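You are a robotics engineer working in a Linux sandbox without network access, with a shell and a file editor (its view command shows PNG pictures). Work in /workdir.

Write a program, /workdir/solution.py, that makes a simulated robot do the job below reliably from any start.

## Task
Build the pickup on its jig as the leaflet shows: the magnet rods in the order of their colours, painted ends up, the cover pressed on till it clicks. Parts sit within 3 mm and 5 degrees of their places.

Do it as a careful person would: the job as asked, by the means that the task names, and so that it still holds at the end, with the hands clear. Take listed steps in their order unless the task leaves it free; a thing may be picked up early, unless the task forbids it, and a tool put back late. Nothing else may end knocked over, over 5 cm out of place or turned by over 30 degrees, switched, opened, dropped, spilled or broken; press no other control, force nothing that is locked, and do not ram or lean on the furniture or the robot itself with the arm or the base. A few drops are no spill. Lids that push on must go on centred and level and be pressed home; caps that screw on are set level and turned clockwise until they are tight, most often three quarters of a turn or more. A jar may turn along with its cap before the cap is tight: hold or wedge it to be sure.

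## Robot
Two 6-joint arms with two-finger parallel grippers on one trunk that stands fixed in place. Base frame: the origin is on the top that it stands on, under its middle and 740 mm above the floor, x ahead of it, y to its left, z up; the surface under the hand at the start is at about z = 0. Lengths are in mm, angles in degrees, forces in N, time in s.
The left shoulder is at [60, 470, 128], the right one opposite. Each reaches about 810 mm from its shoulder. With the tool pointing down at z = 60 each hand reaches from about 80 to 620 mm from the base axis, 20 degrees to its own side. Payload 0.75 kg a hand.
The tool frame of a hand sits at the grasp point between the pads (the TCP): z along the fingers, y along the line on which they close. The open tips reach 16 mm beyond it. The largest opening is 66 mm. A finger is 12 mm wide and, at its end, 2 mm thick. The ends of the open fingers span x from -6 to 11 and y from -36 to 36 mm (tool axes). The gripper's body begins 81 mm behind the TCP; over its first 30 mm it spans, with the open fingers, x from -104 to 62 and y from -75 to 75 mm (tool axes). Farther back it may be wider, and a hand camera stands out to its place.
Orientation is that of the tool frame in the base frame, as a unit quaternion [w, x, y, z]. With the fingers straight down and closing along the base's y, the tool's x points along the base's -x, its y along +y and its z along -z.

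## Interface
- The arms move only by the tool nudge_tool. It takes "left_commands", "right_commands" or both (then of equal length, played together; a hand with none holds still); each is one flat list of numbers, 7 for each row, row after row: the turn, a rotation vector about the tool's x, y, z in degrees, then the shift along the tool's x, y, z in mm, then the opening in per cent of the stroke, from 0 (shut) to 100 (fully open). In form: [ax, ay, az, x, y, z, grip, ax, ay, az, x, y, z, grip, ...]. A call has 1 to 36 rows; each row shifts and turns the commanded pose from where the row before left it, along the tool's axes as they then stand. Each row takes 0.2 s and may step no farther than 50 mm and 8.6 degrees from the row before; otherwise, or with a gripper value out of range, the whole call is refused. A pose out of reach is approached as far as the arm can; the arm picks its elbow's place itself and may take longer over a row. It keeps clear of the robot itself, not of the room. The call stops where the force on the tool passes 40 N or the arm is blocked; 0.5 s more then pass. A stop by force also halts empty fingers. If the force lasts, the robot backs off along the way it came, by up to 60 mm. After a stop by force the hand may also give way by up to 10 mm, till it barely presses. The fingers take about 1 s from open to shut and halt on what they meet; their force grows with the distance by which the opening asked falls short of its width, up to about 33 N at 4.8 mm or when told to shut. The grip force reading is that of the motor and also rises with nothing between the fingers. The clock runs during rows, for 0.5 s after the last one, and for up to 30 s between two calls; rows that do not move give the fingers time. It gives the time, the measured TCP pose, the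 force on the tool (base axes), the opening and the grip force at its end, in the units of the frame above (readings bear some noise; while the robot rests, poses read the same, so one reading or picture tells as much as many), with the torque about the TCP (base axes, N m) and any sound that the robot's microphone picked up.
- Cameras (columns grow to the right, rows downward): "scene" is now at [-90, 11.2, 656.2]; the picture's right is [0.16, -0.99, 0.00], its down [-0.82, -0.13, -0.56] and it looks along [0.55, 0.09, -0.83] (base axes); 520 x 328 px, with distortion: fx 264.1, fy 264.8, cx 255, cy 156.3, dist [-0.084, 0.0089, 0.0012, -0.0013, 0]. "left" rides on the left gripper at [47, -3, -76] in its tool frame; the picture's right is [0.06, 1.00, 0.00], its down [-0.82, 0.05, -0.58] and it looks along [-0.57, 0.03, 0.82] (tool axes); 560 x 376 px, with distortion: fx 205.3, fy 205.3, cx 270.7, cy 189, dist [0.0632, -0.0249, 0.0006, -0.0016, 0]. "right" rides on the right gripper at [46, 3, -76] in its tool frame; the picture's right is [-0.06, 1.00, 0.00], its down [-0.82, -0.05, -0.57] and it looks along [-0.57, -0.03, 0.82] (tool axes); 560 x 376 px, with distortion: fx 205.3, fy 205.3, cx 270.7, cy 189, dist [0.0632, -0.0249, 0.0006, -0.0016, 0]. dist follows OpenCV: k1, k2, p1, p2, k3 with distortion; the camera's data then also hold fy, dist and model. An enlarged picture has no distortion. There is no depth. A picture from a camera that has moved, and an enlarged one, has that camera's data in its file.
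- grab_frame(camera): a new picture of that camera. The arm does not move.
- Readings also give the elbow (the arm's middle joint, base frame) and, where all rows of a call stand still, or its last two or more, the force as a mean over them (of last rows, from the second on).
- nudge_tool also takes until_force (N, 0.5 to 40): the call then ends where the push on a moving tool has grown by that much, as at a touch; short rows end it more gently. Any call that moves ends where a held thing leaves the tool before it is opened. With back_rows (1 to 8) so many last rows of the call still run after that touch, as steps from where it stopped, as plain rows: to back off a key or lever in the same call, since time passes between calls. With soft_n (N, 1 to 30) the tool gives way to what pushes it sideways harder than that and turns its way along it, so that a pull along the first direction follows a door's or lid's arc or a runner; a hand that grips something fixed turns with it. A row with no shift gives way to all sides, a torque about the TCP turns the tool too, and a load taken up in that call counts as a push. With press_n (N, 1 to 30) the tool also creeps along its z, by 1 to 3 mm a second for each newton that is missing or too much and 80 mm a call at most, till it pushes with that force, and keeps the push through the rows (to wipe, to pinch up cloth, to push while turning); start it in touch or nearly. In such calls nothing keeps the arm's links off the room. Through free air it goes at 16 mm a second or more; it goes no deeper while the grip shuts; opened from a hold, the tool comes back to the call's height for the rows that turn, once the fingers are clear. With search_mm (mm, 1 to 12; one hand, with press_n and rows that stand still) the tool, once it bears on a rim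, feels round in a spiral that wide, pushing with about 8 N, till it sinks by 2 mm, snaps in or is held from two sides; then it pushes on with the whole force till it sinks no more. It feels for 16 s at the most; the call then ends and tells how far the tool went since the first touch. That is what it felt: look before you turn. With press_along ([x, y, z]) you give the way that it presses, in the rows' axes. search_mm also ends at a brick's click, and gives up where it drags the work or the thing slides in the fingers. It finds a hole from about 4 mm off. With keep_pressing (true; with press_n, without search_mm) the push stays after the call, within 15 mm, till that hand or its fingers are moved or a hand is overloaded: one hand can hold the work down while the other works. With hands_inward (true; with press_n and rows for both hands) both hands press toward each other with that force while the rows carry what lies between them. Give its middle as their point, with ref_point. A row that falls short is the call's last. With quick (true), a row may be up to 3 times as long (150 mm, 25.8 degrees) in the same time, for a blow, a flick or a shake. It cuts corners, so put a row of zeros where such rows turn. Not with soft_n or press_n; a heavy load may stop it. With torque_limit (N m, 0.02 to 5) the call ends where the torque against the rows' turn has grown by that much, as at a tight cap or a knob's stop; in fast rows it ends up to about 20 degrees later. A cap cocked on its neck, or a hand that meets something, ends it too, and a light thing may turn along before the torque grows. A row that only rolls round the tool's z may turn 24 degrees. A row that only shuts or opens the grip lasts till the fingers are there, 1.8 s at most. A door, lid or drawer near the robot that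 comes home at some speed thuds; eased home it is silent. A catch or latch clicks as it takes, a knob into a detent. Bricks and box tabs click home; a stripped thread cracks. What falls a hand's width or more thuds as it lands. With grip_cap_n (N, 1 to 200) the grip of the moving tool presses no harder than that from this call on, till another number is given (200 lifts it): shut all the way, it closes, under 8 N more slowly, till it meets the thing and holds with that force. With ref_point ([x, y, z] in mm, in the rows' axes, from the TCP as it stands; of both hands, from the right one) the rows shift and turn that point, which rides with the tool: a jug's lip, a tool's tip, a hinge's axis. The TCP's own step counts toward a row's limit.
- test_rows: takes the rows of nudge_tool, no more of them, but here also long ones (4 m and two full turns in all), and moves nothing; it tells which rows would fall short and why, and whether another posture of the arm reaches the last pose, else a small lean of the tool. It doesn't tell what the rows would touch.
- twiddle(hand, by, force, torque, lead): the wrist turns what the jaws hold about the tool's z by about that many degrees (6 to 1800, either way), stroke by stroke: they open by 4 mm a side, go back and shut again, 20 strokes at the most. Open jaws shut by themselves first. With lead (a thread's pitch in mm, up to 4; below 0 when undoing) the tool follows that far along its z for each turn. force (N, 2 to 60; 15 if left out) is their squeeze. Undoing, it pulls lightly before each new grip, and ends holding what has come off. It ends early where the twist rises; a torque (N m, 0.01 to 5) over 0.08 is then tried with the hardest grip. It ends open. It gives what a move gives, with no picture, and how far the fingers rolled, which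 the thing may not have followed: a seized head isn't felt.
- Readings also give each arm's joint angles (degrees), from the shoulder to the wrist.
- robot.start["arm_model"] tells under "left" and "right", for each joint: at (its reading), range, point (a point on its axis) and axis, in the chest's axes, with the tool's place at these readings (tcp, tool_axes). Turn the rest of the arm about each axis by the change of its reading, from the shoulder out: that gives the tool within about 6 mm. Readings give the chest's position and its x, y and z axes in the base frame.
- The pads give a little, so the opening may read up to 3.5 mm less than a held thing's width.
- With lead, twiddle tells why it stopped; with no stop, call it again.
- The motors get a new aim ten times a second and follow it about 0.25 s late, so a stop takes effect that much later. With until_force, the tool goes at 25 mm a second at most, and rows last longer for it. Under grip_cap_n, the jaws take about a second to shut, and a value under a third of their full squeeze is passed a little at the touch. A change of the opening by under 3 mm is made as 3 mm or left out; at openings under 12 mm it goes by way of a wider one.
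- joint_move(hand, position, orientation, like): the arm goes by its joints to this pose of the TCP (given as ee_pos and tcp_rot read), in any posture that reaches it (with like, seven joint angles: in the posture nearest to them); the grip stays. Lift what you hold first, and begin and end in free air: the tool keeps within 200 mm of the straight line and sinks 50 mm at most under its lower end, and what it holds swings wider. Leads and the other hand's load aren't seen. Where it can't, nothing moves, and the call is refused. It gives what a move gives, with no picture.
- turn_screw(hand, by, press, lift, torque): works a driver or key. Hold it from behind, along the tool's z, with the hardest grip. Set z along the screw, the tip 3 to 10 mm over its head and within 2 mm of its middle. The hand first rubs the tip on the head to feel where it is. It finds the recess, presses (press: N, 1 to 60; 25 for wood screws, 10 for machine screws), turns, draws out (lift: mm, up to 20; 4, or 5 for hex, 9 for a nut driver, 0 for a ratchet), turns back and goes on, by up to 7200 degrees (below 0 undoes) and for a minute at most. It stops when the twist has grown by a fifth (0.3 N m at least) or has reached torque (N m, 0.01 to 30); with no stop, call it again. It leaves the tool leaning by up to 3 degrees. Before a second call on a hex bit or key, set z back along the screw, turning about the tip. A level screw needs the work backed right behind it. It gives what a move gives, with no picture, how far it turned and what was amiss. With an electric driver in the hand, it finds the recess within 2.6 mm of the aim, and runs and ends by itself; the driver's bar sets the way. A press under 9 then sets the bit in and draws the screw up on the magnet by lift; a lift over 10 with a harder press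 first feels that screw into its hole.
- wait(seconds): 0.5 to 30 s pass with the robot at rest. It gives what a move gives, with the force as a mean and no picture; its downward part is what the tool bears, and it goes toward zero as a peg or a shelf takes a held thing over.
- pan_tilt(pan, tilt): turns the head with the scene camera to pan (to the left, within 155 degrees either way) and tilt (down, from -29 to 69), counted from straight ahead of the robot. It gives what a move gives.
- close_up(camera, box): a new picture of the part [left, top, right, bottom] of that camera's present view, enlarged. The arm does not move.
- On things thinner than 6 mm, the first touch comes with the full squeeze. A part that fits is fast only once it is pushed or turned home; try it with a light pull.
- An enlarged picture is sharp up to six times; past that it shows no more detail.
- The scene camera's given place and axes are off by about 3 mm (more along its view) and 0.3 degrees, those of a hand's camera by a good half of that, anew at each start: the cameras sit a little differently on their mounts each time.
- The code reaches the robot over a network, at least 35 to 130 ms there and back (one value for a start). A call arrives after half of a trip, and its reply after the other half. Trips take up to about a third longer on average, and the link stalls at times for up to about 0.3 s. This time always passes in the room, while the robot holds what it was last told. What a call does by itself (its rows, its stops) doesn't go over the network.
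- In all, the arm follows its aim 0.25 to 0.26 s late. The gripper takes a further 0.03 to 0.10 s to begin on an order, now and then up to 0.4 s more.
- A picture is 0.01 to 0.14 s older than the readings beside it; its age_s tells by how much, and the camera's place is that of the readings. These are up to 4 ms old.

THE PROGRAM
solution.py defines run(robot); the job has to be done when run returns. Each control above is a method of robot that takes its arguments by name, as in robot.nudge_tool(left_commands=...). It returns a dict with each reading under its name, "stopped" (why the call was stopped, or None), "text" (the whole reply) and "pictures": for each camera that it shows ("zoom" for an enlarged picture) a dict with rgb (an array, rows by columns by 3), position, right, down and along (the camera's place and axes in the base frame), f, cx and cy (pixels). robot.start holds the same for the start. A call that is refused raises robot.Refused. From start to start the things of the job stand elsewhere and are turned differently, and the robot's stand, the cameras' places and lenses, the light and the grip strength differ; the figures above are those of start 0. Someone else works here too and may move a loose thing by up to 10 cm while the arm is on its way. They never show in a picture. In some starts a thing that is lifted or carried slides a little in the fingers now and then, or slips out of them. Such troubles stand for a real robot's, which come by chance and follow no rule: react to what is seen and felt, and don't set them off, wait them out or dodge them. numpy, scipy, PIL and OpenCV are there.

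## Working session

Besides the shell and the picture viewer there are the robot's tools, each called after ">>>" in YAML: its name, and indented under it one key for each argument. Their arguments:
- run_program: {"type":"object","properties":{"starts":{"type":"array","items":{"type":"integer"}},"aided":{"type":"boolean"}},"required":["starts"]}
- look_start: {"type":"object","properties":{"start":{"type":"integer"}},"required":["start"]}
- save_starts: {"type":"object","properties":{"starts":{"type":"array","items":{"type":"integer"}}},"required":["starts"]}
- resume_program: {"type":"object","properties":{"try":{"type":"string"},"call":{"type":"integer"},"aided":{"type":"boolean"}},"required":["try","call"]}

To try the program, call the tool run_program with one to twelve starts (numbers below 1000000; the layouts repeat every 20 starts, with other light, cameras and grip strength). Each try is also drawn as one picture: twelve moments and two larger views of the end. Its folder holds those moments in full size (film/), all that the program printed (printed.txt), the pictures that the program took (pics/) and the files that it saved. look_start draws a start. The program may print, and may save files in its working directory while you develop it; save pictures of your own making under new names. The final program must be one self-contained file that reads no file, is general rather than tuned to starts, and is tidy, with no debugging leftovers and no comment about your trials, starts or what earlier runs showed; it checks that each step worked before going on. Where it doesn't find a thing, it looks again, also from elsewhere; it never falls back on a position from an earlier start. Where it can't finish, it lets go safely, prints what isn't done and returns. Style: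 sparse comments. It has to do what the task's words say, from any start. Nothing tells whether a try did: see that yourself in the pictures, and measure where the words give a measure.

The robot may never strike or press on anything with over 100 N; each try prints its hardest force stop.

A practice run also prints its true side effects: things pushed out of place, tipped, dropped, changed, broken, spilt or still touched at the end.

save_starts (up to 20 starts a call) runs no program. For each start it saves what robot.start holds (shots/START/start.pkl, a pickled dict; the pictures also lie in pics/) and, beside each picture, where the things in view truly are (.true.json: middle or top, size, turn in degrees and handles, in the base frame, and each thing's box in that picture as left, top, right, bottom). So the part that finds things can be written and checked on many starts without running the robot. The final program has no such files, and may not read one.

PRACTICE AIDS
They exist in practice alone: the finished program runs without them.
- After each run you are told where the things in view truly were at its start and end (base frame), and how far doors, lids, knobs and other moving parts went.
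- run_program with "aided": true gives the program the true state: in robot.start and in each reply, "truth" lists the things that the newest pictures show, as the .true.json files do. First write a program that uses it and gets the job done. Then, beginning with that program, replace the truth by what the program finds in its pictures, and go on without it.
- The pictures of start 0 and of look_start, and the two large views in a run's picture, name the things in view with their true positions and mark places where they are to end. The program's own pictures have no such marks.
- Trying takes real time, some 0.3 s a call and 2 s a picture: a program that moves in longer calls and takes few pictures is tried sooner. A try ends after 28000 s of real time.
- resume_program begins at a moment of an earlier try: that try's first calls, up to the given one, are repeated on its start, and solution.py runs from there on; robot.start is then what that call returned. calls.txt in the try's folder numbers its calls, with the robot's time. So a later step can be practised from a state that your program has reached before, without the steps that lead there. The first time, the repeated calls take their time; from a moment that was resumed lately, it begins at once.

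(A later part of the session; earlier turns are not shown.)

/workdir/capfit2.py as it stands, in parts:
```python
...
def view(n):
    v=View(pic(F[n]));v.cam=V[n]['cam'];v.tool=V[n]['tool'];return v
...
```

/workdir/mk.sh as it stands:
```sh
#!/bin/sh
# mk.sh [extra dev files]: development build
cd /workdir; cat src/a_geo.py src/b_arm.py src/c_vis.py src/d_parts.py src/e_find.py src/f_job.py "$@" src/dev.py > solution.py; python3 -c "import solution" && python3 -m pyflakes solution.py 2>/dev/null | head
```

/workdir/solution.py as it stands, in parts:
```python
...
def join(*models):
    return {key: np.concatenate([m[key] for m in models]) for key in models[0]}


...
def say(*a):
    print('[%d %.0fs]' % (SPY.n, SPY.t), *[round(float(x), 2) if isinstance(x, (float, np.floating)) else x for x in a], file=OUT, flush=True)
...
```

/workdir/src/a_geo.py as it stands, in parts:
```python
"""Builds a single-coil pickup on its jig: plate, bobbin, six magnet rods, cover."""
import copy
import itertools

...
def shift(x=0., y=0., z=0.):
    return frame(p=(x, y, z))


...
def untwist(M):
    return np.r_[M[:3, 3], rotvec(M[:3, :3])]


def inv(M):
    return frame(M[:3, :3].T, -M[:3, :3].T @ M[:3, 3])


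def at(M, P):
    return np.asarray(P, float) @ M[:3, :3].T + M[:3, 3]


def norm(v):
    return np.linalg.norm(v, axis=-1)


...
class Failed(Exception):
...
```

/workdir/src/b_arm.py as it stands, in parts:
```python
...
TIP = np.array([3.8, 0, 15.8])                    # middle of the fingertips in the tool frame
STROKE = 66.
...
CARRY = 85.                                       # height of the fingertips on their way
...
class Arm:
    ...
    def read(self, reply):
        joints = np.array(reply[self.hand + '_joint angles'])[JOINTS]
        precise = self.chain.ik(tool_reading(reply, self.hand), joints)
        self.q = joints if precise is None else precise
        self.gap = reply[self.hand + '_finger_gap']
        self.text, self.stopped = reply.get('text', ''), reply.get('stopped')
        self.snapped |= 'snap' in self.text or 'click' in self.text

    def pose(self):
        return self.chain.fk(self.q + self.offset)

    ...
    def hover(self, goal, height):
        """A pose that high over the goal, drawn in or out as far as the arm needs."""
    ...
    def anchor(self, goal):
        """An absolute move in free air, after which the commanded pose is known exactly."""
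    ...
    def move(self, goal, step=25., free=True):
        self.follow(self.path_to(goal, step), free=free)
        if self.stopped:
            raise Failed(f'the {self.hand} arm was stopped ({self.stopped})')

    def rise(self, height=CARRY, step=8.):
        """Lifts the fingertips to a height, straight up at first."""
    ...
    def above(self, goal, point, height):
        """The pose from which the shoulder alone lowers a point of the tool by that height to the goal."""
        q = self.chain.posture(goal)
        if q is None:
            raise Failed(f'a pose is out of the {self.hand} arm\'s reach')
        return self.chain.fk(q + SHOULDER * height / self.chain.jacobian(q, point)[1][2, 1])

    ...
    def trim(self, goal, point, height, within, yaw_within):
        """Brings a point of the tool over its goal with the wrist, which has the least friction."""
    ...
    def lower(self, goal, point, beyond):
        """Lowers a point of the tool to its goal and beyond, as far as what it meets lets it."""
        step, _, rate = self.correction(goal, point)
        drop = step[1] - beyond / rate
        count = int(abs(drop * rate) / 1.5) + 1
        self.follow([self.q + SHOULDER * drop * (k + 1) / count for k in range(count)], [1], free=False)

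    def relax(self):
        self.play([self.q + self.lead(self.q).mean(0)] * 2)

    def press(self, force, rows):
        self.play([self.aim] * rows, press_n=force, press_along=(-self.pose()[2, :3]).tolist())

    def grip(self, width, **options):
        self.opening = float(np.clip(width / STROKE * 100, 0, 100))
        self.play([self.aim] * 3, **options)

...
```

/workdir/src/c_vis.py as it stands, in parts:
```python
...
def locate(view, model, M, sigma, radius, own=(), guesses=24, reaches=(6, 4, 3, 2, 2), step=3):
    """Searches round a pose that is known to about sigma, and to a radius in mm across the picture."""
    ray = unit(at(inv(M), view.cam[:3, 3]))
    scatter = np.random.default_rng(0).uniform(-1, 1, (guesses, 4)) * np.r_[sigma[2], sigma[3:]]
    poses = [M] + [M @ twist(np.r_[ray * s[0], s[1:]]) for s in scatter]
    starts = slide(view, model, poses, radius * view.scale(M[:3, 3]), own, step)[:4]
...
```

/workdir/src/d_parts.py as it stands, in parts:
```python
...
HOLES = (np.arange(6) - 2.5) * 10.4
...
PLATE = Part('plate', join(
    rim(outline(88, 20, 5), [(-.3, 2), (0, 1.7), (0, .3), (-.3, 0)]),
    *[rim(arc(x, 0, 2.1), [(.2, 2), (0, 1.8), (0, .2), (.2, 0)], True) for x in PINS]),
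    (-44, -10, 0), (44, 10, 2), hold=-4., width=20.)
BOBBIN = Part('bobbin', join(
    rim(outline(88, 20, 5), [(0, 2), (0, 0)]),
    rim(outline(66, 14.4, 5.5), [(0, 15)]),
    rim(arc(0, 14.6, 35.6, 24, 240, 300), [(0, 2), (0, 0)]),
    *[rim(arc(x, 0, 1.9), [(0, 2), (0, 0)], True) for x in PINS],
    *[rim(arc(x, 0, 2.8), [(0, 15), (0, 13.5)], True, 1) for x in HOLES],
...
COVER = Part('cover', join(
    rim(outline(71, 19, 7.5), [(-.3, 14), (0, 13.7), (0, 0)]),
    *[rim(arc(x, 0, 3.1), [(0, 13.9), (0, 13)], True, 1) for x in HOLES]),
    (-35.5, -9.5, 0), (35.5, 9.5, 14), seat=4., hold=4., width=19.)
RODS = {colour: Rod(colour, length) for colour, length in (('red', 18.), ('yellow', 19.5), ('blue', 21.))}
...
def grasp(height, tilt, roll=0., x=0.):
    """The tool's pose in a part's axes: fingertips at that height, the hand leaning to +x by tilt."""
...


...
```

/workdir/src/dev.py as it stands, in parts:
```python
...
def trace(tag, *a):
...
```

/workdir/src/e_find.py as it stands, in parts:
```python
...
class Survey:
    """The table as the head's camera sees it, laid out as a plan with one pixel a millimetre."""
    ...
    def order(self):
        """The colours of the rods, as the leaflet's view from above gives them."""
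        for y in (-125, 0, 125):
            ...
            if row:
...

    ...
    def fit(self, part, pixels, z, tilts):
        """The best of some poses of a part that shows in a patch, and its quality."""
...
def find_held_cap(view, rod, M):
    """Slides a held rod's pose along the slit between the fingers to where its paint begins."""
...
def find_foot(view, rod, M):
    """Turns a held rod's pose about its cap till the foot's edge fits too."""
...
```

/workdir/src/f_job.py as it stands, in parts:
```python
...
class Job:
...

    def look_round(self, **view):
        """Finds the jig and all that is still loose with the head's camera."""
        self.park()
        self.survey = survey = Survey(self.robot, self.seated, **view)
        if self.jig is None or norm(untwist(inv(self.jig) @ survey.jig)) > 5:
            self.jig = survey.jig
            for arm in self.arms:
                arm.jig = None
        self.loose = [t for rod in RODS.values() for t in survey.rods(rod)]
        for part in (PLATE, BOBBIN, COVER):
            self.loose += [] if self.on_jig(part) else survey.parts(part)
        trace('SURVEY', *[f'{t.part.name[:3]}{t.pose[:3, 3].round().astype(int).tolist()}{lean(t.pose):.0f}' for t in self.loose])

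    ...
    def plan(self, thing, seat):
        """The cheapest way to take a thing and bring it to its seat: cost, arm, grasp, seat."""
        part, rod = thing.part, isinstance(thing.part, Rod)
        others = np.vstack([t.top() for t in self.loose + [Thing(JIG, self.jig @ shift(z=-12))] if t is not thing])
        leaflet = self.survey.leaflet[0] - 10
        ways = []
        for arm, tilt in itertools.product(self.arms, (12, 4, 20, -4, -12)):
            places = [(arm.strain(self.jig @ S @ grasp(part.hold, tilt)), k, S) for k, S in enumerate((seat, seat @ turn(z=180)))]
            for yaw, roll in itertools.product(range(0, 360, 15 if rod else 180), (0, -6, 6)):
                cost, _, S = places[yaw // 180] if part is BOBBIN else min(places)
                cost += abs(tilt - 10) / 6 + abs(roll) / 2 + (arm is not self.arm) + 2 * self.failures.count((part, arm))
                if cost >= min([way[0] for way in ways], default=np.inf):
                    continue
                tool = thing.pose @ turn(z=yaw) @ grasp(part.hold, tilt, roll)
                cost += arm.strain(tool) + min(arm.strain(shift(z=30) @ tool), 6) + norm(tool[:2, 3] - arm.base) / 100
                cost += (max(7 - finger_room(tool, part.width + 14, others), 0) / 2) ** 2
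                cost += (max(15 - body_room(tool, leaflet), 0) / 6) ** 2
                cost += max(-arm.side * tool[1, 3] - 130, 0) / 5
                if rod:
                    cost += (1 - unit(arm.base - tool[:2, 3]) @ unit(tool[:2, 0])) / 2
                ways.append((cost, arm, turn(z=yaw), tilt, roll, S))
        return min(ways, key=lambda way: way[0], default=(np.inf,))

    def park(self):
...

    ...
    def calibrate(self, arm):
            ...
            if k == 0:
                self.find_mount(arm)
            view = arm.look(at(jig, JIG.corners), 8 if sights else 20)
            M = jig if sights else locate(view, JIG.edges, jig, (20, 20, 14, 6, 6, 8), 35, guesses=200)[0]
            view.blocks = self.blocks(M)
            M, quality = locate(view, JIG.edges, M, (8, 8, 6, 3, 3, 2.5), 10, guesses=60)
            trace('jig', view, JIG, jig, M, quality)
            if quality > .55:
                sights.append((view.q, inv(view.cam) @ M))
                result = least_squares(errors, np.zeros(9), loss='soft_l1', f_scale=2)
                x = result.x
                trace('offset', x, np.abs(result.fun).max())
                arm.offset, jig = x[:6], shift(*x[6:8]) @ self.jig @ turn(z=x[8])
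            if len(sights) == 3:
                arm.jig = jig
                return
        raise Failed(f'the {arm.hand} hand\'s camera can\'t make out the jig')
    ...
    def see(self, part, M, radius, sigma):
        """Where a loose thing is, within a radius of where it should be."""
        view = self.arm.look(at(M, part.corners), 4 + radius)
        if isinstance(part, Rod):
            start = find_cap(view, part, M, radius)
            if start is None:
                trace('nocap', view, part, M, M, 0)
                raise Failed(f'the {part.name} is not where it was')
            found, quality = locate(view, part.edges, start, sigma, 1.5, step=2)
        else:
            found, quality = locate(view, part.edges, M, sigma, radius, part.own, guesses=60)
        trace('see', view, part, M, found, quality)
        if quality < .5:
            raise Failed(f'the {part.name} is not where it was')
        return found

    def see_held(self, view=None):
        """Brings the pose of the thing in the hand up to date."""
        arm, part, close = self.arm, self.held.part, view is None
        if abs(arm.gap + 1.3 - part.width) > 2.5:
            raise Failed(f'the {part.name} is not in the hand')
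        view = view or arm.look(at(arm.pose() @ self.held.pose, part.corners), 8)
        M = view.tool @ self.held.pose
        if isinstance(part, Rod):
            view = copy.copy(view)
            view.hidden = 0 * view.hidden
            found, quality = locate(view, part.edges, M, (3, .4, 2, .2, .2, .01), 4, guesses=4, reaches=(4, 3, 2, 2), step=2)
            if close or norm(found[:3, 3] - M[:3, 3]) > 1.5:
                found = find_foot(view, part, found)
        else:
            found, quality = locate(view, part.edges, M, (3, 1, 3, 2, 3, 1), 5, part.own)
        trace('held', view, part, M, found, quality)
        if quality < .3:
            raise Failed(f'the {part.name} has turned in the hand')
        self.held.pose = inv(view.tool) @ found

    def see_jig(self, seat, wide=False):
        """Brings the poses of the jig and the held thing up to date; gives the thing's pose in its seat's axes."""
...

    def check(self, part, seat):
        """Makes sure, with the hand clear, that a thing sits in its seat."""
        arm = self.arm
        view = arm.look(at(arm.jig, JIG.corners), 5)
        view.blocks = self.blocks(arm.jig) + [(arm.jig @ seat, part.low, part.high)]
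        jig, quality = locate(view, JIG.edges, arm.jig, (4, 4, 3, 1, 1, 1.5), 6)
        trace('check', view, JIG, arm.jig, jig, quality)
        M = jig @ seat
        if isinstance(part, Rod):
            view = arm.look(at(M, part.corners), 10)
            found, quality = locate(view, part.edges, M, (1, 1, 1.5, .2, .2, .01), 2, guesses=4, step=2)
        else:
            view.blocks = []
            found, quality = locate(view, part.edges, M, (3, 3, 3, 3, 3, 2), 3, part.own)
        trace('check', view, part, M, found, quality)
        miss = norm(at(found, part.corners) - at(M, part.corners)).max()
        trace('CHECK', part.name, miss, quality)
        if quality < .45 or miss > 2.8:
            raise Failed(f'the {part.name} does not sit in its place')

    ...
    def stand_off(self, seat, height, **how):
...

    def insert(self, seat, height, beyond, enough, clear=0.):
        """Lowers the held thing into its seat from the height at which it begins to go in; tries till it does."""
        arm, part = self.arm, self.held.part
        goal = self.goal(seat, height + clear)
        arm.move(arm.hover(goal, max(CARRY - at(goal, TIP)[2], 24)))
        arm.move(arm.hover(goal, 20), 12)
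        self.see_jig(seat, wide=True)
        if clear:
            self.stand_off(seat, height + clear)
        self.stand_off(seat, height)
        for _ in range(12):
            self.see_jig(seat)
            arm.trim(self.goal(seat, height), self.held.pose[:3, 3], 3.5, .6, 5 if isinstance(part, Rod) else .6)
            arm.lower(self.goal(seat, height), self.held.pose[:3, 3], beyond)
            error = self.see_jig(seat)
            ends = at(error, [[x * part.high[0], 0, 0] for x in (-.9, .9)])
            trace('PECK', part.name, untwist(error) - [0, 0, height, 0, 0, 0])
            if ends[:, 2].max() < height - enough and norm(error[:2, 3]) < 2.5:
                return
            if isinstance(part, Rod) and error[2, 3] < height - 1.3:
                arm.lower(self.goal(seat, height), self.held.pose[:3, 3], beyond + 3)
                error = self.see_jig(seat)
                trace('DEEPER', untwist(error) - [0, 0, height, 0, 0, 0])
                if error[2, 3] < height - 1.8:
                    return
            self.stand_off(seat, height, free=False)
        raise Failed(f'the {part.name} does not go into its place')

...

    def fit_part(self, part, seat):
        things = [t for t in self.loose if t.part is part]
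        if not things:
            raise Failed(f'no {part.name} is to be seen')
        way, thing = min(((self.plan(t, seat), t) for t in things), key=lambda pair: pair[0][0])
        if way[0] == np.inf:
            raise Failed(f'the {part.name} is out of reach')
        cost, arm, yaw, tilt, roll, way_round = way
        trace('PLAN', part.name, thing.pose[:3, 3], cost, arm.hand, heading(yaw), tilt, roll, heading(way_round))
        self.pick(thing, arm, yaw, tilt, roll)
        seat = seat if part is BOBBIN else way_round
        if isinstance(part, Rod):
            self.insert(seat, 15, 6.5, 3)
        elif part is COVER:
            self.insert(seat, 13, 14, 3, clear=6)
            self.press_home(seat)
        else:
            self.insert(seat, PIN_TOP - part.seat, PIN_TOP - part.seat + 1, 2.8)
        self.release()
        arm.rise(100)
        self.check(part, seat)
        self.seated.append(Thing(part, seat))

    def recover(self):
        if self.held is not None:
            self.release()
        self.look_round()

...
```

View /tmp/a.png

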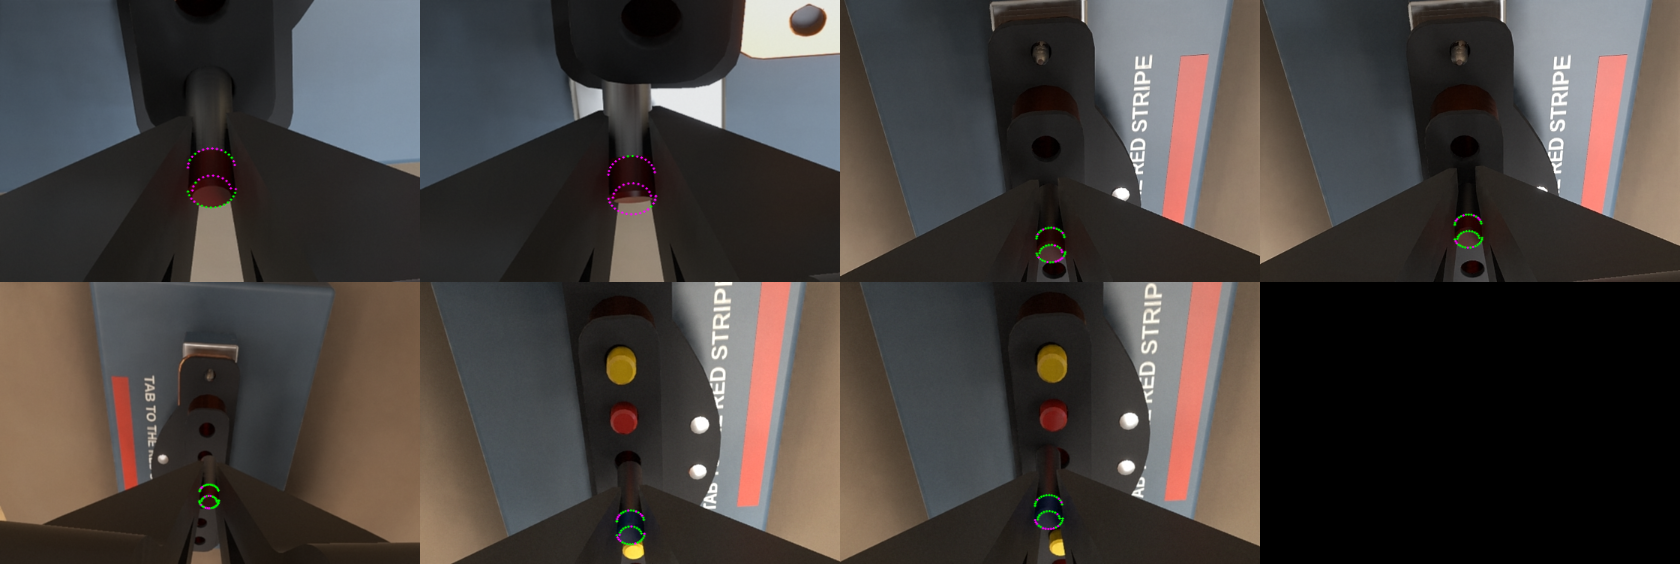

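```bash
cd /workdir && python3 - <<'E'
s=open('src/f_job.py').read()
s=s.replace("sights.append((view.q, inv","sights.append((arm.q, inv")
a=s.index("        if isinstance(part, Rod):\n            view = copy.copy(view)"); b=s.index("        trace('held'")
s=s[:a]+'''        if isinstance(part, Rod):
            start, painted = find_held_cap(view, part, M)
            if not close:
                return self.see_held() if norm((start - M)[:3, 3]) > .7 else None
            view.hidden[:] = 0
            found, quality = fit(view, part.edges, start, (1, .4, 1, .2, .2, .01), reaches=(5, 4, 3, 2, 2))
            found, quality = find_foot(view, part, found), min(quality, painted)
        else:
            found, quality = locate(view, part.edges, M, (3, 1, 3, 2, 3, 1), 5, part.own)
'''+s[b:]
a=s.index("    def insert("); b=s.index("    def fit_part(")
s=s[:a]+'''    def peck(self, seat, height, beyond, enough):
        """Aims the held thing and lowers it from the height at which it begins to go in; True if it went in."""
        arm, part = self.arm, self.held.part
        self.see_jig(seat)
        arm.trim(self.goal(seat, height), self.held.pose[:3, 3], 3.5, .6, 5 if isinstance(part, Rod) else .6)
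        for more in (0, 3):
            arm.lower(self.goal(seat, height), self.held.pose[:3, 3], beyond + more)
            error = shift(z=-height) @ self.see_jig(seat)
            trace('PECK', part.name, untwist(error))
            depth = -at(error, [[x * part.high[0], 0, 0] for x in (-.9, .9)])[:, 2].max()
            if depth > enough and norm(error[:2, 3]) < 2.5:
                return True
            if depth < 1.3:
                return False
        return isinstance(part, Rod) and depth > 1.8

    def insert(self, seat, height, beyond, enough, clear=0.):
        arm = self.arm
        for attempt in range(3):
            goal = self.goal(seat, height + clear)
            if attempt:
                arm.rise()
                arm.move(arm.hover(shift(*25 * arm.jig[:3, 1]) @ goal, 30))
                self.see_held()
            arm.move(arm.hover(goal, max(CARRY - at(goal, TIP)[2], 24)))
            arm.move(arm.hover(goal, 20), 12)
            self.see_jig(seat, wide=True)
            if clear:
                self.stand_off(seat, height + clear)
            for k in range(5):
                self.stand_off(seat, height, free=k == 0)
                if self.peck(seat, height, beyond, enough):
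                    return
        raise Failed(f'the {self.held.part.name} does not go into its place')

    def press_home(self, seat):
        """Presses on the cover's top, with the fingertips on both sides of the rods, till it clicks."""
        arm = self.arm
        for x in (0, -16, 16, 0):
            if arm.snapped:
                return
            self.check(COVER, seat, 7)
            arm.opening = 12 / STROKE * 100
            goal = arm.jig @ seat @ grasp(COVER.high[2], 0, x=x)
            arm.move(arm.hover(goal, 20), 12)
            arm.move(arm.above(goal, TIP, 8), 5)
            arm.trim(goal, TIP, 8, 1., 3.)
            arm.lower(goal, TIP, 2)
            arm.press(30, 10)
            trace('PRESS', x, arm.snapped, untwist(inv(goal) @ arm.pose()))
            arm.rise(100)
        if not arm.snapped:
            raise Failed('the cover does not click')

    def release(self):
        self.arm.relax()
        self.arm.grip(self.held.part.width + 14)
        self.held = None

'''+s[b:]
s=s.replace('''            self.insert(seat, 13, 14, 3, clear=6)
            self.press_home(seat)
''','''            arm.snapped = False
            self.insert(seat, 13, 14, 3, clear=6)
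            arm.press(8, 3)
            arm.press(30, 8)
            trace('PRESS', arm.snapped)
''')
s=s.replace('''        arm.rise(100)
        self.check(part, seat)
''','''        arm.rise(100)
        if part is COVER:
            self.press_home(seat)
        self.check(part, seat)
''')
s=s.replace("def check(self, part, seat):","def check(self, part, seat, within=2.8):").replace("miss > 2.8:","miss > within:")
s=s.replace("""        M = jig @ seat
        if isinstance(part, Rod):""","""        arm.jig = jig if quality > .5 else arm.jig
        M = arm.jig @ seat
        if isinstance(part, Rod):""")
a=s.index("    def recover(");
s=s[:a]+'''    def recover(self, attempt):
        if self.held is not None:
            self.release()
        self.look_round(*((56, 350), (50, 420))[attempt > 1])

    def persist(self, step, *arguments):
        """Tries a step again, after a new look round, till it works."""
        for attempt in range(4):
            try:
                if attempt or self.survey is None:
                    self.recover(attempt)
                return step(*arguments)
            except (Failed, self.robot.Refused) as failure:
                trace('FAILED', str(failure))
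                trouble = failure
                self.failures.append((arguments[:1], self.arm))
        raise Failed(str(trouble))

    def build(self):
        for arm in self.arms:
            arm.anchor(arm.rest)
        rods = [(RODS[colour], x) for colour, x in zip(self.persist(lambda: self.survey.order()), HOLES)]
        for part, x in [(PLATE, 0), (BOBBIN, 0), *sorted(rods, key=lambda rod: rod[0].length), (COVER, 0)]:
            self.persist(self.fit_part, part, shift(x, 0, part.seat))


def run(robot):
    job = Job(robot)
    try:
        job.build()
    except Failed as trouble:
        print('Not done:', trouble)
    job.park()
'''
s=s.replace("def look_round(self, **view):","def look_round(self, tilt, half_width):").replace("Survey(self.robot, self.seated, **view)","Survey(self.robot, self.seated, tilt, half_width)")
s=s.replace("self.failures.count((part, arm))","self.failures.count(((part,), arm))")
open('src/f_job.py','w').write(s)
s=open('src/a_geo.py').read().replace("import copy\n","");open('src/a_geo.py','w').write(s)
E
./mk.sh
```

```text
(no output)
```

>>> run_program:
  starts: [105,106,108,109,110,111,112,113,114,115,116,119]

```text
start 105: the program ran to its end; ended at 435 s after 319 calls; force stops 0; side effects: none; picture: runs/017_start105/film.png
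truly, at the start (base frame, mm): copper base plate middle [130.0, 210.0, 19.0], turned -90.0 degrees; wound bobbin middle [202.0, 204.0, 17.0], turned -130.0 degrees; short magnet rod middle [271.0, 82.0, 18.0], turned 147.0 degrees; medium magnet rod middle [283.0, -225.0, 19.0], turned -37.0 degrees; long magnet rod middle [200.0, -80.0, 20.0], turned -90.0 degrees; short magnet rod middle [256.0, -253.0, 9.0], turned 140.0 degrees; white pickup cover middle [285.0, 255.0, 16.0], turned 132.0 degrees; pickup leaflet middle [450.0, 97.0, 133.0], turned -88.0 degrees; brown parts board middle [195.0, 40.0, 9.0], turned -90.0 degrees; pickup jig middle [175.0, 40.0, 26.0], turned -90.0 degrees
truly, at the end (base frame, mm): copper base plate middle [175.0, 39.0, 36.0], turned -90.0 degrees; wound bobbin middle [170.0, 39.0, 45.0], turned -90.0 degrees; short magnet rod middle [175.0, 23.0, 46.0], turned 103.0 degrees; medium magnet rod middle [175.0, 13.0, 47.0], turned 12.0 degrees; long magnet rod middle [175.0, 44.0, 48.0], turned -75.0 degrees; long magnet rod middle [175.0, 34.0, 48.0], turned -75.0 degrees; short magnet rod middle [175.0, 65.0, 46.0], turned -164.0 degrees; medium magnet rod middle [175.0, 55.0, 47.0], turned -124.0 degrees; white pickup cover middle [175.0, 39.0, 47.0], turned 90.0 degrees; pickup leaflet middle [450.0, 97.0, 133.0], turned -88.0 degrees; pickup jig middle [175.0, 39.0, 26.0], turned -90.0 degrees; brown parts board middle [195.0, 40.0, 9.0], turned -90.0 degrees

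start 106: the program ran to its end; ended at 403 s after 297 calls; force stops 0; side effects: none; picture: runs/017_start106/film.png
truly, at the start (base frame, mm): copper base plate middle [230.0, 210.0, 19.0], turned -90.0 degrees; wound bobbin middle [371.0, 111.0, 17.0], turned 125.0 degrees; short magnet rod middle [347.0, -59.0, 18.0], turned -156.0 degrees; medium magnet rod middle [199.0, -118.0, 19.0], turned -86.0 degrees; long magnet rod middle [240.0, -176.0, 20.0], turned -90.0 degrees; long magnet rod middle [300.0, -80.0, 20.0], turned -90.0 degrees; medium magnet rod middle [334.0, -200.0, 19.0], turned -108.0 degrees; white pickup cover middle [376.0, 246.0, 16.0], turned 100.0 degrees; pickup jig middle [275.0, 40.0, 26.0], turned -90.0 degrees; brown parts board middle [295.0, 40.0, 9.0], turned -90.0 degrees; pickup leaflet middle [551.0, 29.0, 133.0], turned -92.0 degrees
truly, at the end (base frame, mm): copper base plate middle [275.0, 39.0, 36.0], turned -90.0 degrees; wound bobbin middle [270.0, 39.0, 45.0], turned -90.0 degrees; short magnet rod middle [276.0, 24.0, 46.0], turned 165.0 degrees; medium magnet rod middle [275.0, 55.0, 47.0], turned -72.0 degrees; long magnet rod middle [276.0, 44.0, 48.0], turned -56.0 degrees; long magnet rod middle [275.0, 34.0, 48.0], turned -71.0 degrees; short magnet rod middle [275.0, 65.0, 46.0], turned 69.0 degrees; medium magnet rod middle [276.0, 13.0, 47.0], turned -65.0 degrees; white pickup cover middle [276.0, 39.0, 47.0], turned -90.0 degrees; pickup jig middle [275.0, 39.0, 26.0], turned -90.0 degrees; brown parts board middle [295.0, 40.0, 9.0], turned -90.0 degrees; pickup leaflet middle [551.0, 29.0, 133.0], turned -92.0 degrees

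start 108: the program ran to its end; ended at 437 s after 313 calls; force stops 0; side effects: none; picture: runs/017_start108/film.png
truly, at the start (base frame, mm): copper base plate middle [230.0, 160.0, 19.0], turned -90.0 degrees; wound bobbin middle [377.0, -73.0, 17.0], turned -42.0 degrees; short magnet rod middle [397.0, -206.0, 18.0], turned 1.0 degrees; long magnet rod middle [240.0, -226.0, 20.0], turned -90.0 degrees; long magnet rod middle [300.0, -130.0, 20.0], turned -90.0 degrees; short magnet rod middle [280.0, -163.0, 18.0], turned -77.0 degrees; medium magnet rod middle [320.0, -200.0, 19.0], turned 78.0 degrees; white pickup cover middle [407.0, 92.0, 16.0], turned 95.0 degrees; pickup jig middle [275.0, -10.0, 26.0], turned -90.0 degrees; brown parts board middle [295.0, -10.0, 9.0], turned -90.0 degrees; pickup leaflet middle [559.0, -38.0, 133.0], turned -87.0 degrees
truly, at the end (base frame, mm): copper base plate middle [276.0, -11.0, 36.0], turned -90.0 degrees; wound bobbin middle [271.0, -11.0, 45.0], turned -90.0 degrees; short magnet rod middle [276.0, -27.0, 46.0], turned 46.0 degrees; medium magnet rod middle [276.0, -37.0, 47.0], turned -141.0 degrees; long magnet rod middle [276.0, -6.0, 48.0], turned -60.0 degrees; long magnet rod middle [276.0, -16.0, 48.0], turned -62.0 degrees; short magnet rod middle [276.0, 15.0, 46.0], turned -39.0 degrees; medium magnet rod middle [276.0, 5.0, 47.0], turned 136.0 degrees; white pickup cover middle [276.0, -11.0, 47.0], turned -90.0 degrees; pickup jig middle [275.0, -11.0, 26.0], turned -90.0 degrees; brown parts board middle [295.0, -10.0, 9.0], turned -90.0 degrees; pickup leaflet middle [559.0, -38.0, 133.0], turned -87.0 degrees

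start 109: the program ran to its end; ended at 406 s after 289 calls; force stops 0; side effects: none; picture: runs/017_start109/film.png
truly, at the start (base frame, mm): copper base plate middle [230.0, 210.0, 19.0], turned -90.0 degrees; wound bobbin middle [374.0, -45.0, 17.0], turned -157.0 degrees; medium magnet rod middle [193.0, -92.0, 19.0], turned -174.0 degrees; long magnet rod middle [240.0, -176.0, 20.0], turned -90.0 degrees; long magnet rod middle [300.0, -80.0, 20.0], turned -90.0 degrees; short magnet rod middle [219.0, -105.0, 18.0], turned 71.0 degrees; medium magnet rod middle [267.0, -156.0, 19.0], turned 103.0 degrees; white pickup cover middle [295.0, 148.0, 16.0], turned -148.0 degrees; pickup jig middle [275.0, 40.0, 26.0], turned -90.0 degrees; brown parts board middle [295.0, 40.0, 9.0], turned -90.0 degrees; pickup leaflet middle [544.0, -8.0, 133.0], turned -90.0 degrees
truly, at the end (base frame, mm): copper base plate middle [275.0, 39.0, 36.0], turned -90.0 degrees; wound bobbin middle [270.0, 39.0, 45.0], turned -90.0 degrees; short magnet rod middle [275.0, 23.0, 46.0], turned -37.0 degrees; medium magnet rod middle [275.0, 13.0, 47.0], turned -171.0 degrees; long magnet rod middle [275.0, 44.0, 48.0], turned -59.0 degrees; long magnet rod middle [275.0, 34.0, 48.0], turned -60.0 degrees; short magnet rod middle [275.0, 65.0, 46.0], turned 103.0 degrees; medium magnet rod middle [275.0, 55.0, 47.0], turned 142.0 degrees; white pickup cover middle [275.0, 39.0, 47.0], turned -89.0 degrees; pickup jig middle [275.0, 39.0, 26.0], turned -90.0 degrees; brown parts board middle [295.0, 40.0, 9.0], turned -90.0 degrees; pickup leaflet middle [544.0, -8.0, 133.0], turned -90.0 degrees

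start 110: the program ran to its end; ended at 641 s after 480 calls; force stops 0; side effects: none; picture: runs/017_start110/film.png
truly, at the start (base frame, mm): copper base plate middle [180.0, 210.0, 19.0], turned -90.0 degrees; wound bobbin middle [322.0, 139.0, 17.0], turned 120.0 degrees; short magnet rod middle [385.0, 18.0, 9.0], turned -26.0 degrees; long magnet rod middle [250.0, -80.0, 20.0], turned -90.0 degrees; white pickup cover middle [349.0, 257.0, 16.0], turned 174.0 degrees; pickup leaflet middle [515.0, 31.0, 133.0], turned -89.0 degrees; pickup jig middle [225.0, 40.0, 26.0], turned -90.0 degrees; brown parts board middle [245.0, 40.0, 9.0], turned -90.0 degrees
truly, at the end (base frame, mm): copper base plate middle [225.0, 40.0, 36.0], turned -90.0 degrees; wound bobbin middle [221.0, 40.0, 45.0], turned -90.0 degrees; short magnet rod middle [226.0, 24.0, 46.0], turned 27.0 degrees; medium magnet rod middle [226.0, 14.0, 47.0], turned -105.0 degrees; long magnet rod middle [226.0, 45.0, 48.0], turned -61.0 degrees; long magnet rod middle [226.0, 35.0, 48.0], turned -64.0 degrees; short magnet rod middle [226.0, 66.0, 46.0], turned -98.0 degrees; medium magnet rod middle [226.0, 56.0, 47.0], turned 69.0 degrees; white pickup cover middle [226.0, 40.0, 47.0], turned 90.0 degrees; pickup jig middle [226.0, 40.0, 26.0], turned -90.0 degrees; brown parts board middle [245.0, 40.0, 9.0], turned -90.0 degrees; pickup leaflet middle [515.0, 31.0, 133.0], turned -89.0 degrees

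start 111: the program ran to its end; ended at 383 s after 282 calls; force stops 0; side effects: none; picture: runs/017_start111/film.png
truly, at the start (base frame, mm): copper base plate middle [180.0, 110.0, 19.0], turned -90.0 degrees; wound bobbin middle [350.0, -59.0, 17.0], turned -107.0 degrees; short magnet rod middle [237.0, 23.0, 18.0], turned 125.0 degrees; medium magnet rod middle [165.0, -21.0, 19.0], turned -118.0 degrees; long magnet rod middle [190.0, -276.0, 20.0], turned -90.0 degrees; long magnet rod middle [250.0, -180.0, 20.0], turned -90.0 degrees; short magnet rod middle [167.0, -59.0, 18.0], turned -23.0 degrees; medium magnet rod middle [275.0, -245.0, 19.0], turned -56.0 degrees; white pickup cover middle [326.0, -157.0, 16.0], turned -147.0 degrees; pickup jig middle [225.0, -60.0, 26.0], turned -90.0 degrees; brown parts board middle [245.0, -60.0, 9.0], turned -90.0 degrees; pickup leaflet middle [507.0, -21.0, 133.0], turned -88.0 degrees
truly, at the end (base frame, mm): copper base plate middle [225.0, -59.0, 36.0], turned -90.0 degrees; wound bobbin middle [220.0, -59.0, 45.0], turned -90.0 degrees; short magnet rod middle [225.0, -75.0, 46.0], turned 136.0 degrees; medium magnet rod middle [225.0, -85.0, 47.0], turned -72.0 degrees; long magnet rod middle [225.0, -54.0, 48.0], turned -120.0 degrees; long magnet rod middle [225.0, -65.0, 48.0], turned -60.0 degrees; short magnet rod middle [225.0, -33.0, 46.0], turned 54.0 degrees; medium magnet rod middle [225.0, -44.0, 47.0], turned -13.0 degrees; white pickup cover middle [225.0, -59.0, 47.0], turned -90.0 degrees; pickup jig middle [225.0, -60.0, 26.0], turned -90.0 degrees; brown parts board middle [245.0, -60.0, 9.0], turned -90.0 degrees; pickup leaflet middle [507.0, -21.0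, 133.0], turned -88.0 degrees

start 112: the program ran to its end; ended at 409 s after 281 calls; force stops 0; side effects: none; picture: runs/017_start112/film.png
truly, at the start (base frame, mm): copper base plate middle [130.0, 160.0, 19.0], turned -90.0 degrees; wound bobbin middle [301.0, 49.0, 17.0], turned -152.0 degrees; short magnet rod middle [250.0, -232.0, 18.0], turned -71.0 degrees; medium magnet rod middle [180.0, -95.0, 19.0], turned 110.0 degrees; long magnet rod middle [200.0, -130.0, 20.0], turned -90.0 degrees; white pickup cover middle [295.0, 131.0, 16.0], turned 127.0 degrees; pickup leaflet middle [464.0, -2.0, 133.0], turned -89.0 degrees; pickup jig middle [175.0, -10.0, 26.0], turned -90.0 degrees; brown parts board middle [195.0, -10.0, 9.0], turned -90.0 degrees
truly, at the end (base frame, mm): copper base plate middle [175.0, -11.0, 36.0], turned -90.0 degrees; wound bobbin middle [170.0, -11.0, 45.0], turned -90.0 degrees; short magnet rod middle [175.0, 15.0, 46.0], turned -15.0 degrees; medium magnet rod middle [175.0, -37.0, 47.0], turned 156.0 degrees; long magnet rod middle [175.0, -5.0, 48.0], turned -105.0 degrees; long magnet rod middle [175.0, -16.0, 48.0], turned -78.0 degrees; short magnet rod middle [175.0, -26.0, 46.0], turned 161.0 degrees; medium magnet rod middle [175.0, 5.0, 47.0], turned 156.0 degrees; white pickup cover middle [176.0, -11.0, 47.0], turned 90.0 degrees; pickup leaflet middle [464.0, -2.0, 133.0], turned -89.0 degrees; pickup jig middle [175.0, -11.0, 26.0], turned -90.0 degrees; brown parts board middle [195.0, -10.0, 9.0], turned -90.0 degrees

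start 113: the program ran to its end; ended at 396 s after 277 calls; force stops 0; side effects: none; picture: runs/017_start113/film.png
truly, at the start (base frame, mm): copper base plate middle [130.0, 160.0, 19.0], turned -90.0 degrees; wound bobbin middle [195.0, 160.0, 17.0], turned -90.0 degrees; short magnet rod middle [295.0, -44.0, 18.0], turned -101.0 degrees; white pickup cover middle [289.0, 111.0, 16.0], turned -60.0 degrees; pickup leaflet middle [451.0, -131.0, 133.0], turned -91.0 degrees; brown parts board middle [195.0, -10.0, 9.0], turned -90.0 degrees; pickup jig middle [175.0, -10.0, 26.0], turned -90.0 degrees
truly, at the end (base frame, mm): copper base plate middle [175.0, -11.0, 36.0], turned -90.0 degrees; wound bobbin middle [170.0, -11.0, 45.0], turned -90.0 degrees; short magnet rod middle [175.0, -27.0, 46.0], turned -142.0 degrees; medium magnet rod middle [176.0, -37.0, 47.0], turned -111.0 degrees; long magnet rod middle [175.0, -6.0, 48.0], turned -45.0 degrees; long magnet rod middle [175.0, -16.0, 48.0], turned -55.0 degrees; short magnet rod middle [175.0, 15.0, 46.0], turned -175.0 degrees; medium magnet rod middle [175.0, 5.0, 47.0], turned -160.0 degrees; white pickup cover middle [176.0, -11.0, 47.0], turned -90.0 degrees; pickup leaflet middle [451.0, -131.0, 133.0], turned -91.0 degrees; pickup jig middle [175.0, -11.0, 26.0], turned -90.0 degrees; brown parts board middle [195.0, -10.0, 9.0], turned -90.0 degrees

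start 114: the program ran to its end; ended at 430 s after 306 calls; force stops 0; side effects: none; picture: runs/017_start114/film.png
truly, at the start (base frame, mm): copper base plate middle [130.0, 210.0, 19.0], turned -90.0 degrees; wound bobbin middle [270.0, 179.0, 17.0], turned -50.0 degrees; short magnet rod middle [227.0, -44.0, 18.0], turned -29.0 degrees; medium magnet rod middle [283.0, -193.0, 19.0], turned -109.0 degrees; long magnet rod middle [200.0, -80.0, 20.0], turned -90.0 degrees; short magnet rod middle [335.0, -245.0, 9.0], turned 108.0 degrees; white pickup cover middle [281.0, -12.0, 16.0], turned -14.0 degrees; pickup leaflet middle [463.0, 70.0, 133.0], turned -89.0 degrees; brown parts board middle [195.0, 40.0, 9.0], turned -90.0 degrees; pickup jig middle [175.0, 40.0, 26.0], turned -90.0 degrees
truly, at the end (base frame, mm): copper base plate middle [175.0, 41.0, 36.0], turned -90.0 degrees; wound bobbin middle [170.0, 41.0, 45.0], turned -90.0 degrees; short magnet rod middle [175.0, 25.0, 46.0], turned -14.0 degrees; medium magnet rod middle [175.0, 15.0, 47.0], turned -77.0 degrees; long magnet rod middle [175.0, 46.0, 48.0], turned -78.0 degrees; long magnet rod middle [175.0, 35.0, 48.0], turned -75.0 degrees; short magnet rod middle [175.0, 67.0, 46.0], turned 151.0 degrees; medium magnet rod middle [175.0, 56.0, 47.0], turned -5.0 degrees; white pickup cover middle [175.0, 41.0, 47.0], turned -90.0 degrees; pickup leaflet middle [463.0, 70.0, 133.0], turned -89.0 degrees; pickup jig middle [175.0, 40.0, 26.0], turned -90.0 degrees; brown parts board middle [195.0, 40.0, 9.0], turned -90.0 degrees

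start 115: the program ran to its end; ended at 500 s after 366 calls; force stops 0; side effects: none; picture: runs/017_start115/film.png
truly, at the start (base frame, mm): copper base plate middle [230.0, 160.0, 19.0], turned -90.0 degrees; wound bobbin middle [407.0, 0.0, 17.0], turned -144.0 degrees; short magnet rod middle [398.0, -80.0, 18.0], turned 14.0 degrees; medium magnet rod middle [377.0, -250.0, 19.0], turned 34.0 degrees; long magnet rod middle [240.0, -226.0, 20.0], turned -90.0 degrees; long magnet rod middle [300.0, -130.0, 20.0], turned -90.0 degrees; white pickup cover middle [385.0, 84.0, 16.0], turned -19.0 degrees; pickup jig middle [275.0, -10.0, 26.0], turned -90.0 degrees; brown parts board middle [295.0, -10.0, 9.0], turned -90.0 degrees; pickup leaflet middle [560.0, -10.0, 133.0], turned -90.0 degrees
truly, at the end (base frame, mm): copper base plate middle [275.0, -11.0, 36.0], turned -90.0 degrees; wound bobbin middle [270.0, -11.0, 45.0], turned -90.0 degrees; short magnet rod middle [275.0, -27.0, 46.0], turned 52.0 degrees; medium magnet rod middle [275.0, -37.0, 47.0], turned 105.0 degrees; long magnet rod middle [275.0, -6.0, 48.0], turned -45.0 degrees; long magnet rod middle [275.0, -16.0, 48.0], turned -59.0 degrees; short magnet rod middle [275.0, 15.0, 46.0], turned 160.0 degrees; medium magnet rod middle [275.0, 5.0, 47.0], turned -160.0 degrees; white pickup cover middle [275.0, -11.0, 47.0], turned -90.0 degrees; pickup jig middle [275.0, -11.0, 26.0], turned -90.0 degrees; brown parts board middle [295.0, -10.0, 9.0], turned -90.0 degrees; pickup leaflet middle [560.0, -10.0, 133.0], turned -90.0 degrees

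start 116: the program ran to its end; ended at 402 s after 290 calls; force stops 0; side effects: none; picture: runs/017_start116/film.png
truly, at the start (base frame, mm): copper base plate middle [180.0, 160.0, 19.0], turned -90.0 degrees; wound bobbin middle [320.0, 1.0, 17.0], turned 94.0 degrees; short magnet rod middle [322.0, -77.0, 18.0], turned 125.0 degrees; long magnet rod middle [250.0, -130.0, 20.0], turned -90.0 degrees; short magnet rod middle [205.0, -120.0, 18.0], turned 11.0 degrees; white pickup cover middle [341.0, 213.0, 16.0], turned -124.0 degrees; pickup leaflet middle [497.0, -39.0, 133.0], turned -92.0 degrees; pickup jig middle [225.0, -10.0, 26.0], turned -90.0 degrees; brown parts board middle [245.0, -10.0, 9.0], turned -90.0 degrees
truly, at the end (base frame, mm): copper base plate middle [225.0, -10.0, 36.0], turned -90.0 degrees; wound bobbin middle [220.0, -10.0, 45.0], turned -90.0 degrees; short magnet rod middle [225.0, -26.0, 46.0], turned 168.0 degrees; medium magnet rod middle [225.0, -37.0, 47.0], turned 10.0 degrees; long magnet rod middle [226.0, -5.0, 48.0], turned -62.0 degrees; long magnet rod middle [225.0, -16.0, 48.0], turned -59.0 degrees; short magnet rod middle [225.0, 16.0, 46.0], turned 53.0 degrees; medium magnet rod middle [225.0, 5.0, 47.0], turned -129.0 degrees; white pickup cover middle [226.0, -10.0, 47.0], turned 91.0 degrees; pickup leaflet middle [497.0, -39.0, 133.0], turned -92.0 degrees; pickup jig middle [225.0, -11.0, 26.0], turned -90.0 degrees; brown parts board middle [245.0, -10.0, 9.0], turned -90.0 degrees

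start 119: the program ran to its end; ended at 393 s after 276 calls; force stops 0; side effects: none; picture: runs/017_start119/film.png
truly, at the start (base frame, mm): copper base plate middle [130.0, 160.0, 19.0], turned -90.0 degrees; wound bobbin middle [261.0, 46.0, 17.0], turned -89.0 degrees; short magnet rod middle [241.0, -127.0, 18.0], turned 51.0 degrees; long magnet rod middle [200.0, -130.0, 20.0], turned -90.0 degrees; white pickup cover middle [256.0, -63.0, 16.0], turned 66.0 degrees; pickup leaflet middle [454.0, 27.0, 133.0], turned -88.0 degrees; brown parts board middle [195.0, -10.0, 9.0], turned -90.0 degrees; pickup jig middle [175.0, -10.0, 26.0], turned -90.0 degrees
truly, at the end (base frame, mm): copper base plate middle [175.0, -9.0, 36.0], turned -90.0 degrees; wound bobbin middle [170.0, -9.0, 44.0], turned -90.0 degrees; short magnet rod middle [175.0, -25.0, 46.0], turned 69.0 degrees; medium magnet rod middle [175.0, -35.0, 47.0], turned 9.0 degrees; long magnet rod middle [175.0, -4.0, 47.0], turned -27.0 degrees; long magnet rod middle [175.0, -15.0, 47.0], turned -76.0 degrees; short magnet rod middle [175.0, 17.0, 46.0], turned -45.0 degrees; medium magnet rod middle [175.0, 6.0, 47.0], turned 175.0 degrees; white pickup cover middle [175.0, -9.0, 47.0], turned 90.0 degrees; pickup leaflet middle [454.0, 27.0, 133.0], turned -88.0 degrees; brown parts board middle [195.0, -10.0, 9.0], turned -90.0 degrees; pickup jig middle [175.0, -9.0, 26.0], turned -90.0 degrees
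```

```bash
cd /workdir; cp solution.py good_017.py
cat > rep.py <<'E'
import sys,glob,re
import numpy as np
pk={}
for d in sorted(glob.glob(sys.argv[1]+'_start*')):
    b=open(d+'/brief.txt').read().split('\n');s=open(d+'/say.txt').read().split('\n')
    seq=''
    for l in b:
        w=l.split()
        if len(w)<2: continue
        if w[1]=='PLAN': seq+=' '+w[2][:2]+':'
        if w[1]=='PECK': seq+='.'
        if w[1]=='PRESS': seq+='P' if 'True' in l else 'p'
        if w[1]=='FAILED': seq+=' [%s %s]'%(w[0],' '.join(w[2:])[:70])
        if w[1].isupper() and w[1] not in('PLAN','PECK','PRESS','FAILED','CHECK','SURVEY'): seq+=' <%s %s>'%(w[0],' '.join(w[1:])[:40])
        if w[0]=='END': seq+=' END '+w[2]
    print(d[5:],seq,open(d+'/printed.txt').read().strip()[-200:])
    for l in s:
        if '] held' in l:
            v=[float(x) for x in l.split('[')[2].split(']')[0].split()]
            if sum(x*x for x in v[:3])>float(sys.argv[2] if len(sys.argv)>2 else 2.2)**2: print('      ',l)
        if '!!' in l and 'heard: snap' not in l: print('      ',l[:200])
E
python3 rep.py runs/017
```

```text
017_start105  pl:... bo:. re:.. re:. ye:. ye:. bl:. bl:. co:.P END 434.8 
017_start106  pl:... bo:. re:. re:. ye:.. ye:. bl:. bl:. co:.P END 402.6 
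017_start108  pl:. bo: [62 the bobbin is not where it was] bo:. re:. re:.. ye:. ye:. bl:. bl:. co:..P END 437.2 
017_start109  pl:. bo:. re:. re:.. ye:. ye:. bl:.. bl:. co:.P END 405.6 
017_start110  pl:.. bo:............ re: [174 the red rod has turned in the hand] re:. re:. ye:.. ye:. bl:. bl:. co:......p [432 the cover does not sit in its place] co:.P END 641.0 
017_start111  pl:. bo:. re:. re:. ye:. ye:. bl:. bl:. co:.P END 382.9 
017_start112  pl:. bo:. re:. re:. ye:. ye:. bl:. bl:. co:.P END 408.6 
       [47 47s] held plate [ 1.14  0.08  2.07 -0.01 -1.12  0.14] 0.77
017_start113  pl:. bo:. re:. re:.. ye:. ye:. bl:. bl:. co:.P END 396.4 
017_start114  pl:.. bo:. re:. re:. ye:. ye:. bl:. bl:.. co:.P END 429.5 
017_start115  pl:. bo:....... re:. re:.. ye:. ye:.. bl:. bl:.. co:..P END 499.6 
017_start116  pl:. bo:. re:. re:. ye:. ye:. bl:. bl:. co:.P END 402.1 
       [50 46s] held plate [ 0.82  0.01  2.68 -0.13 -1.39  0.13] 0.67
017_start119  pl:. bo:. re:. re:. ye:. ye:. bl:. bl:. co:.P END 392.6 
```

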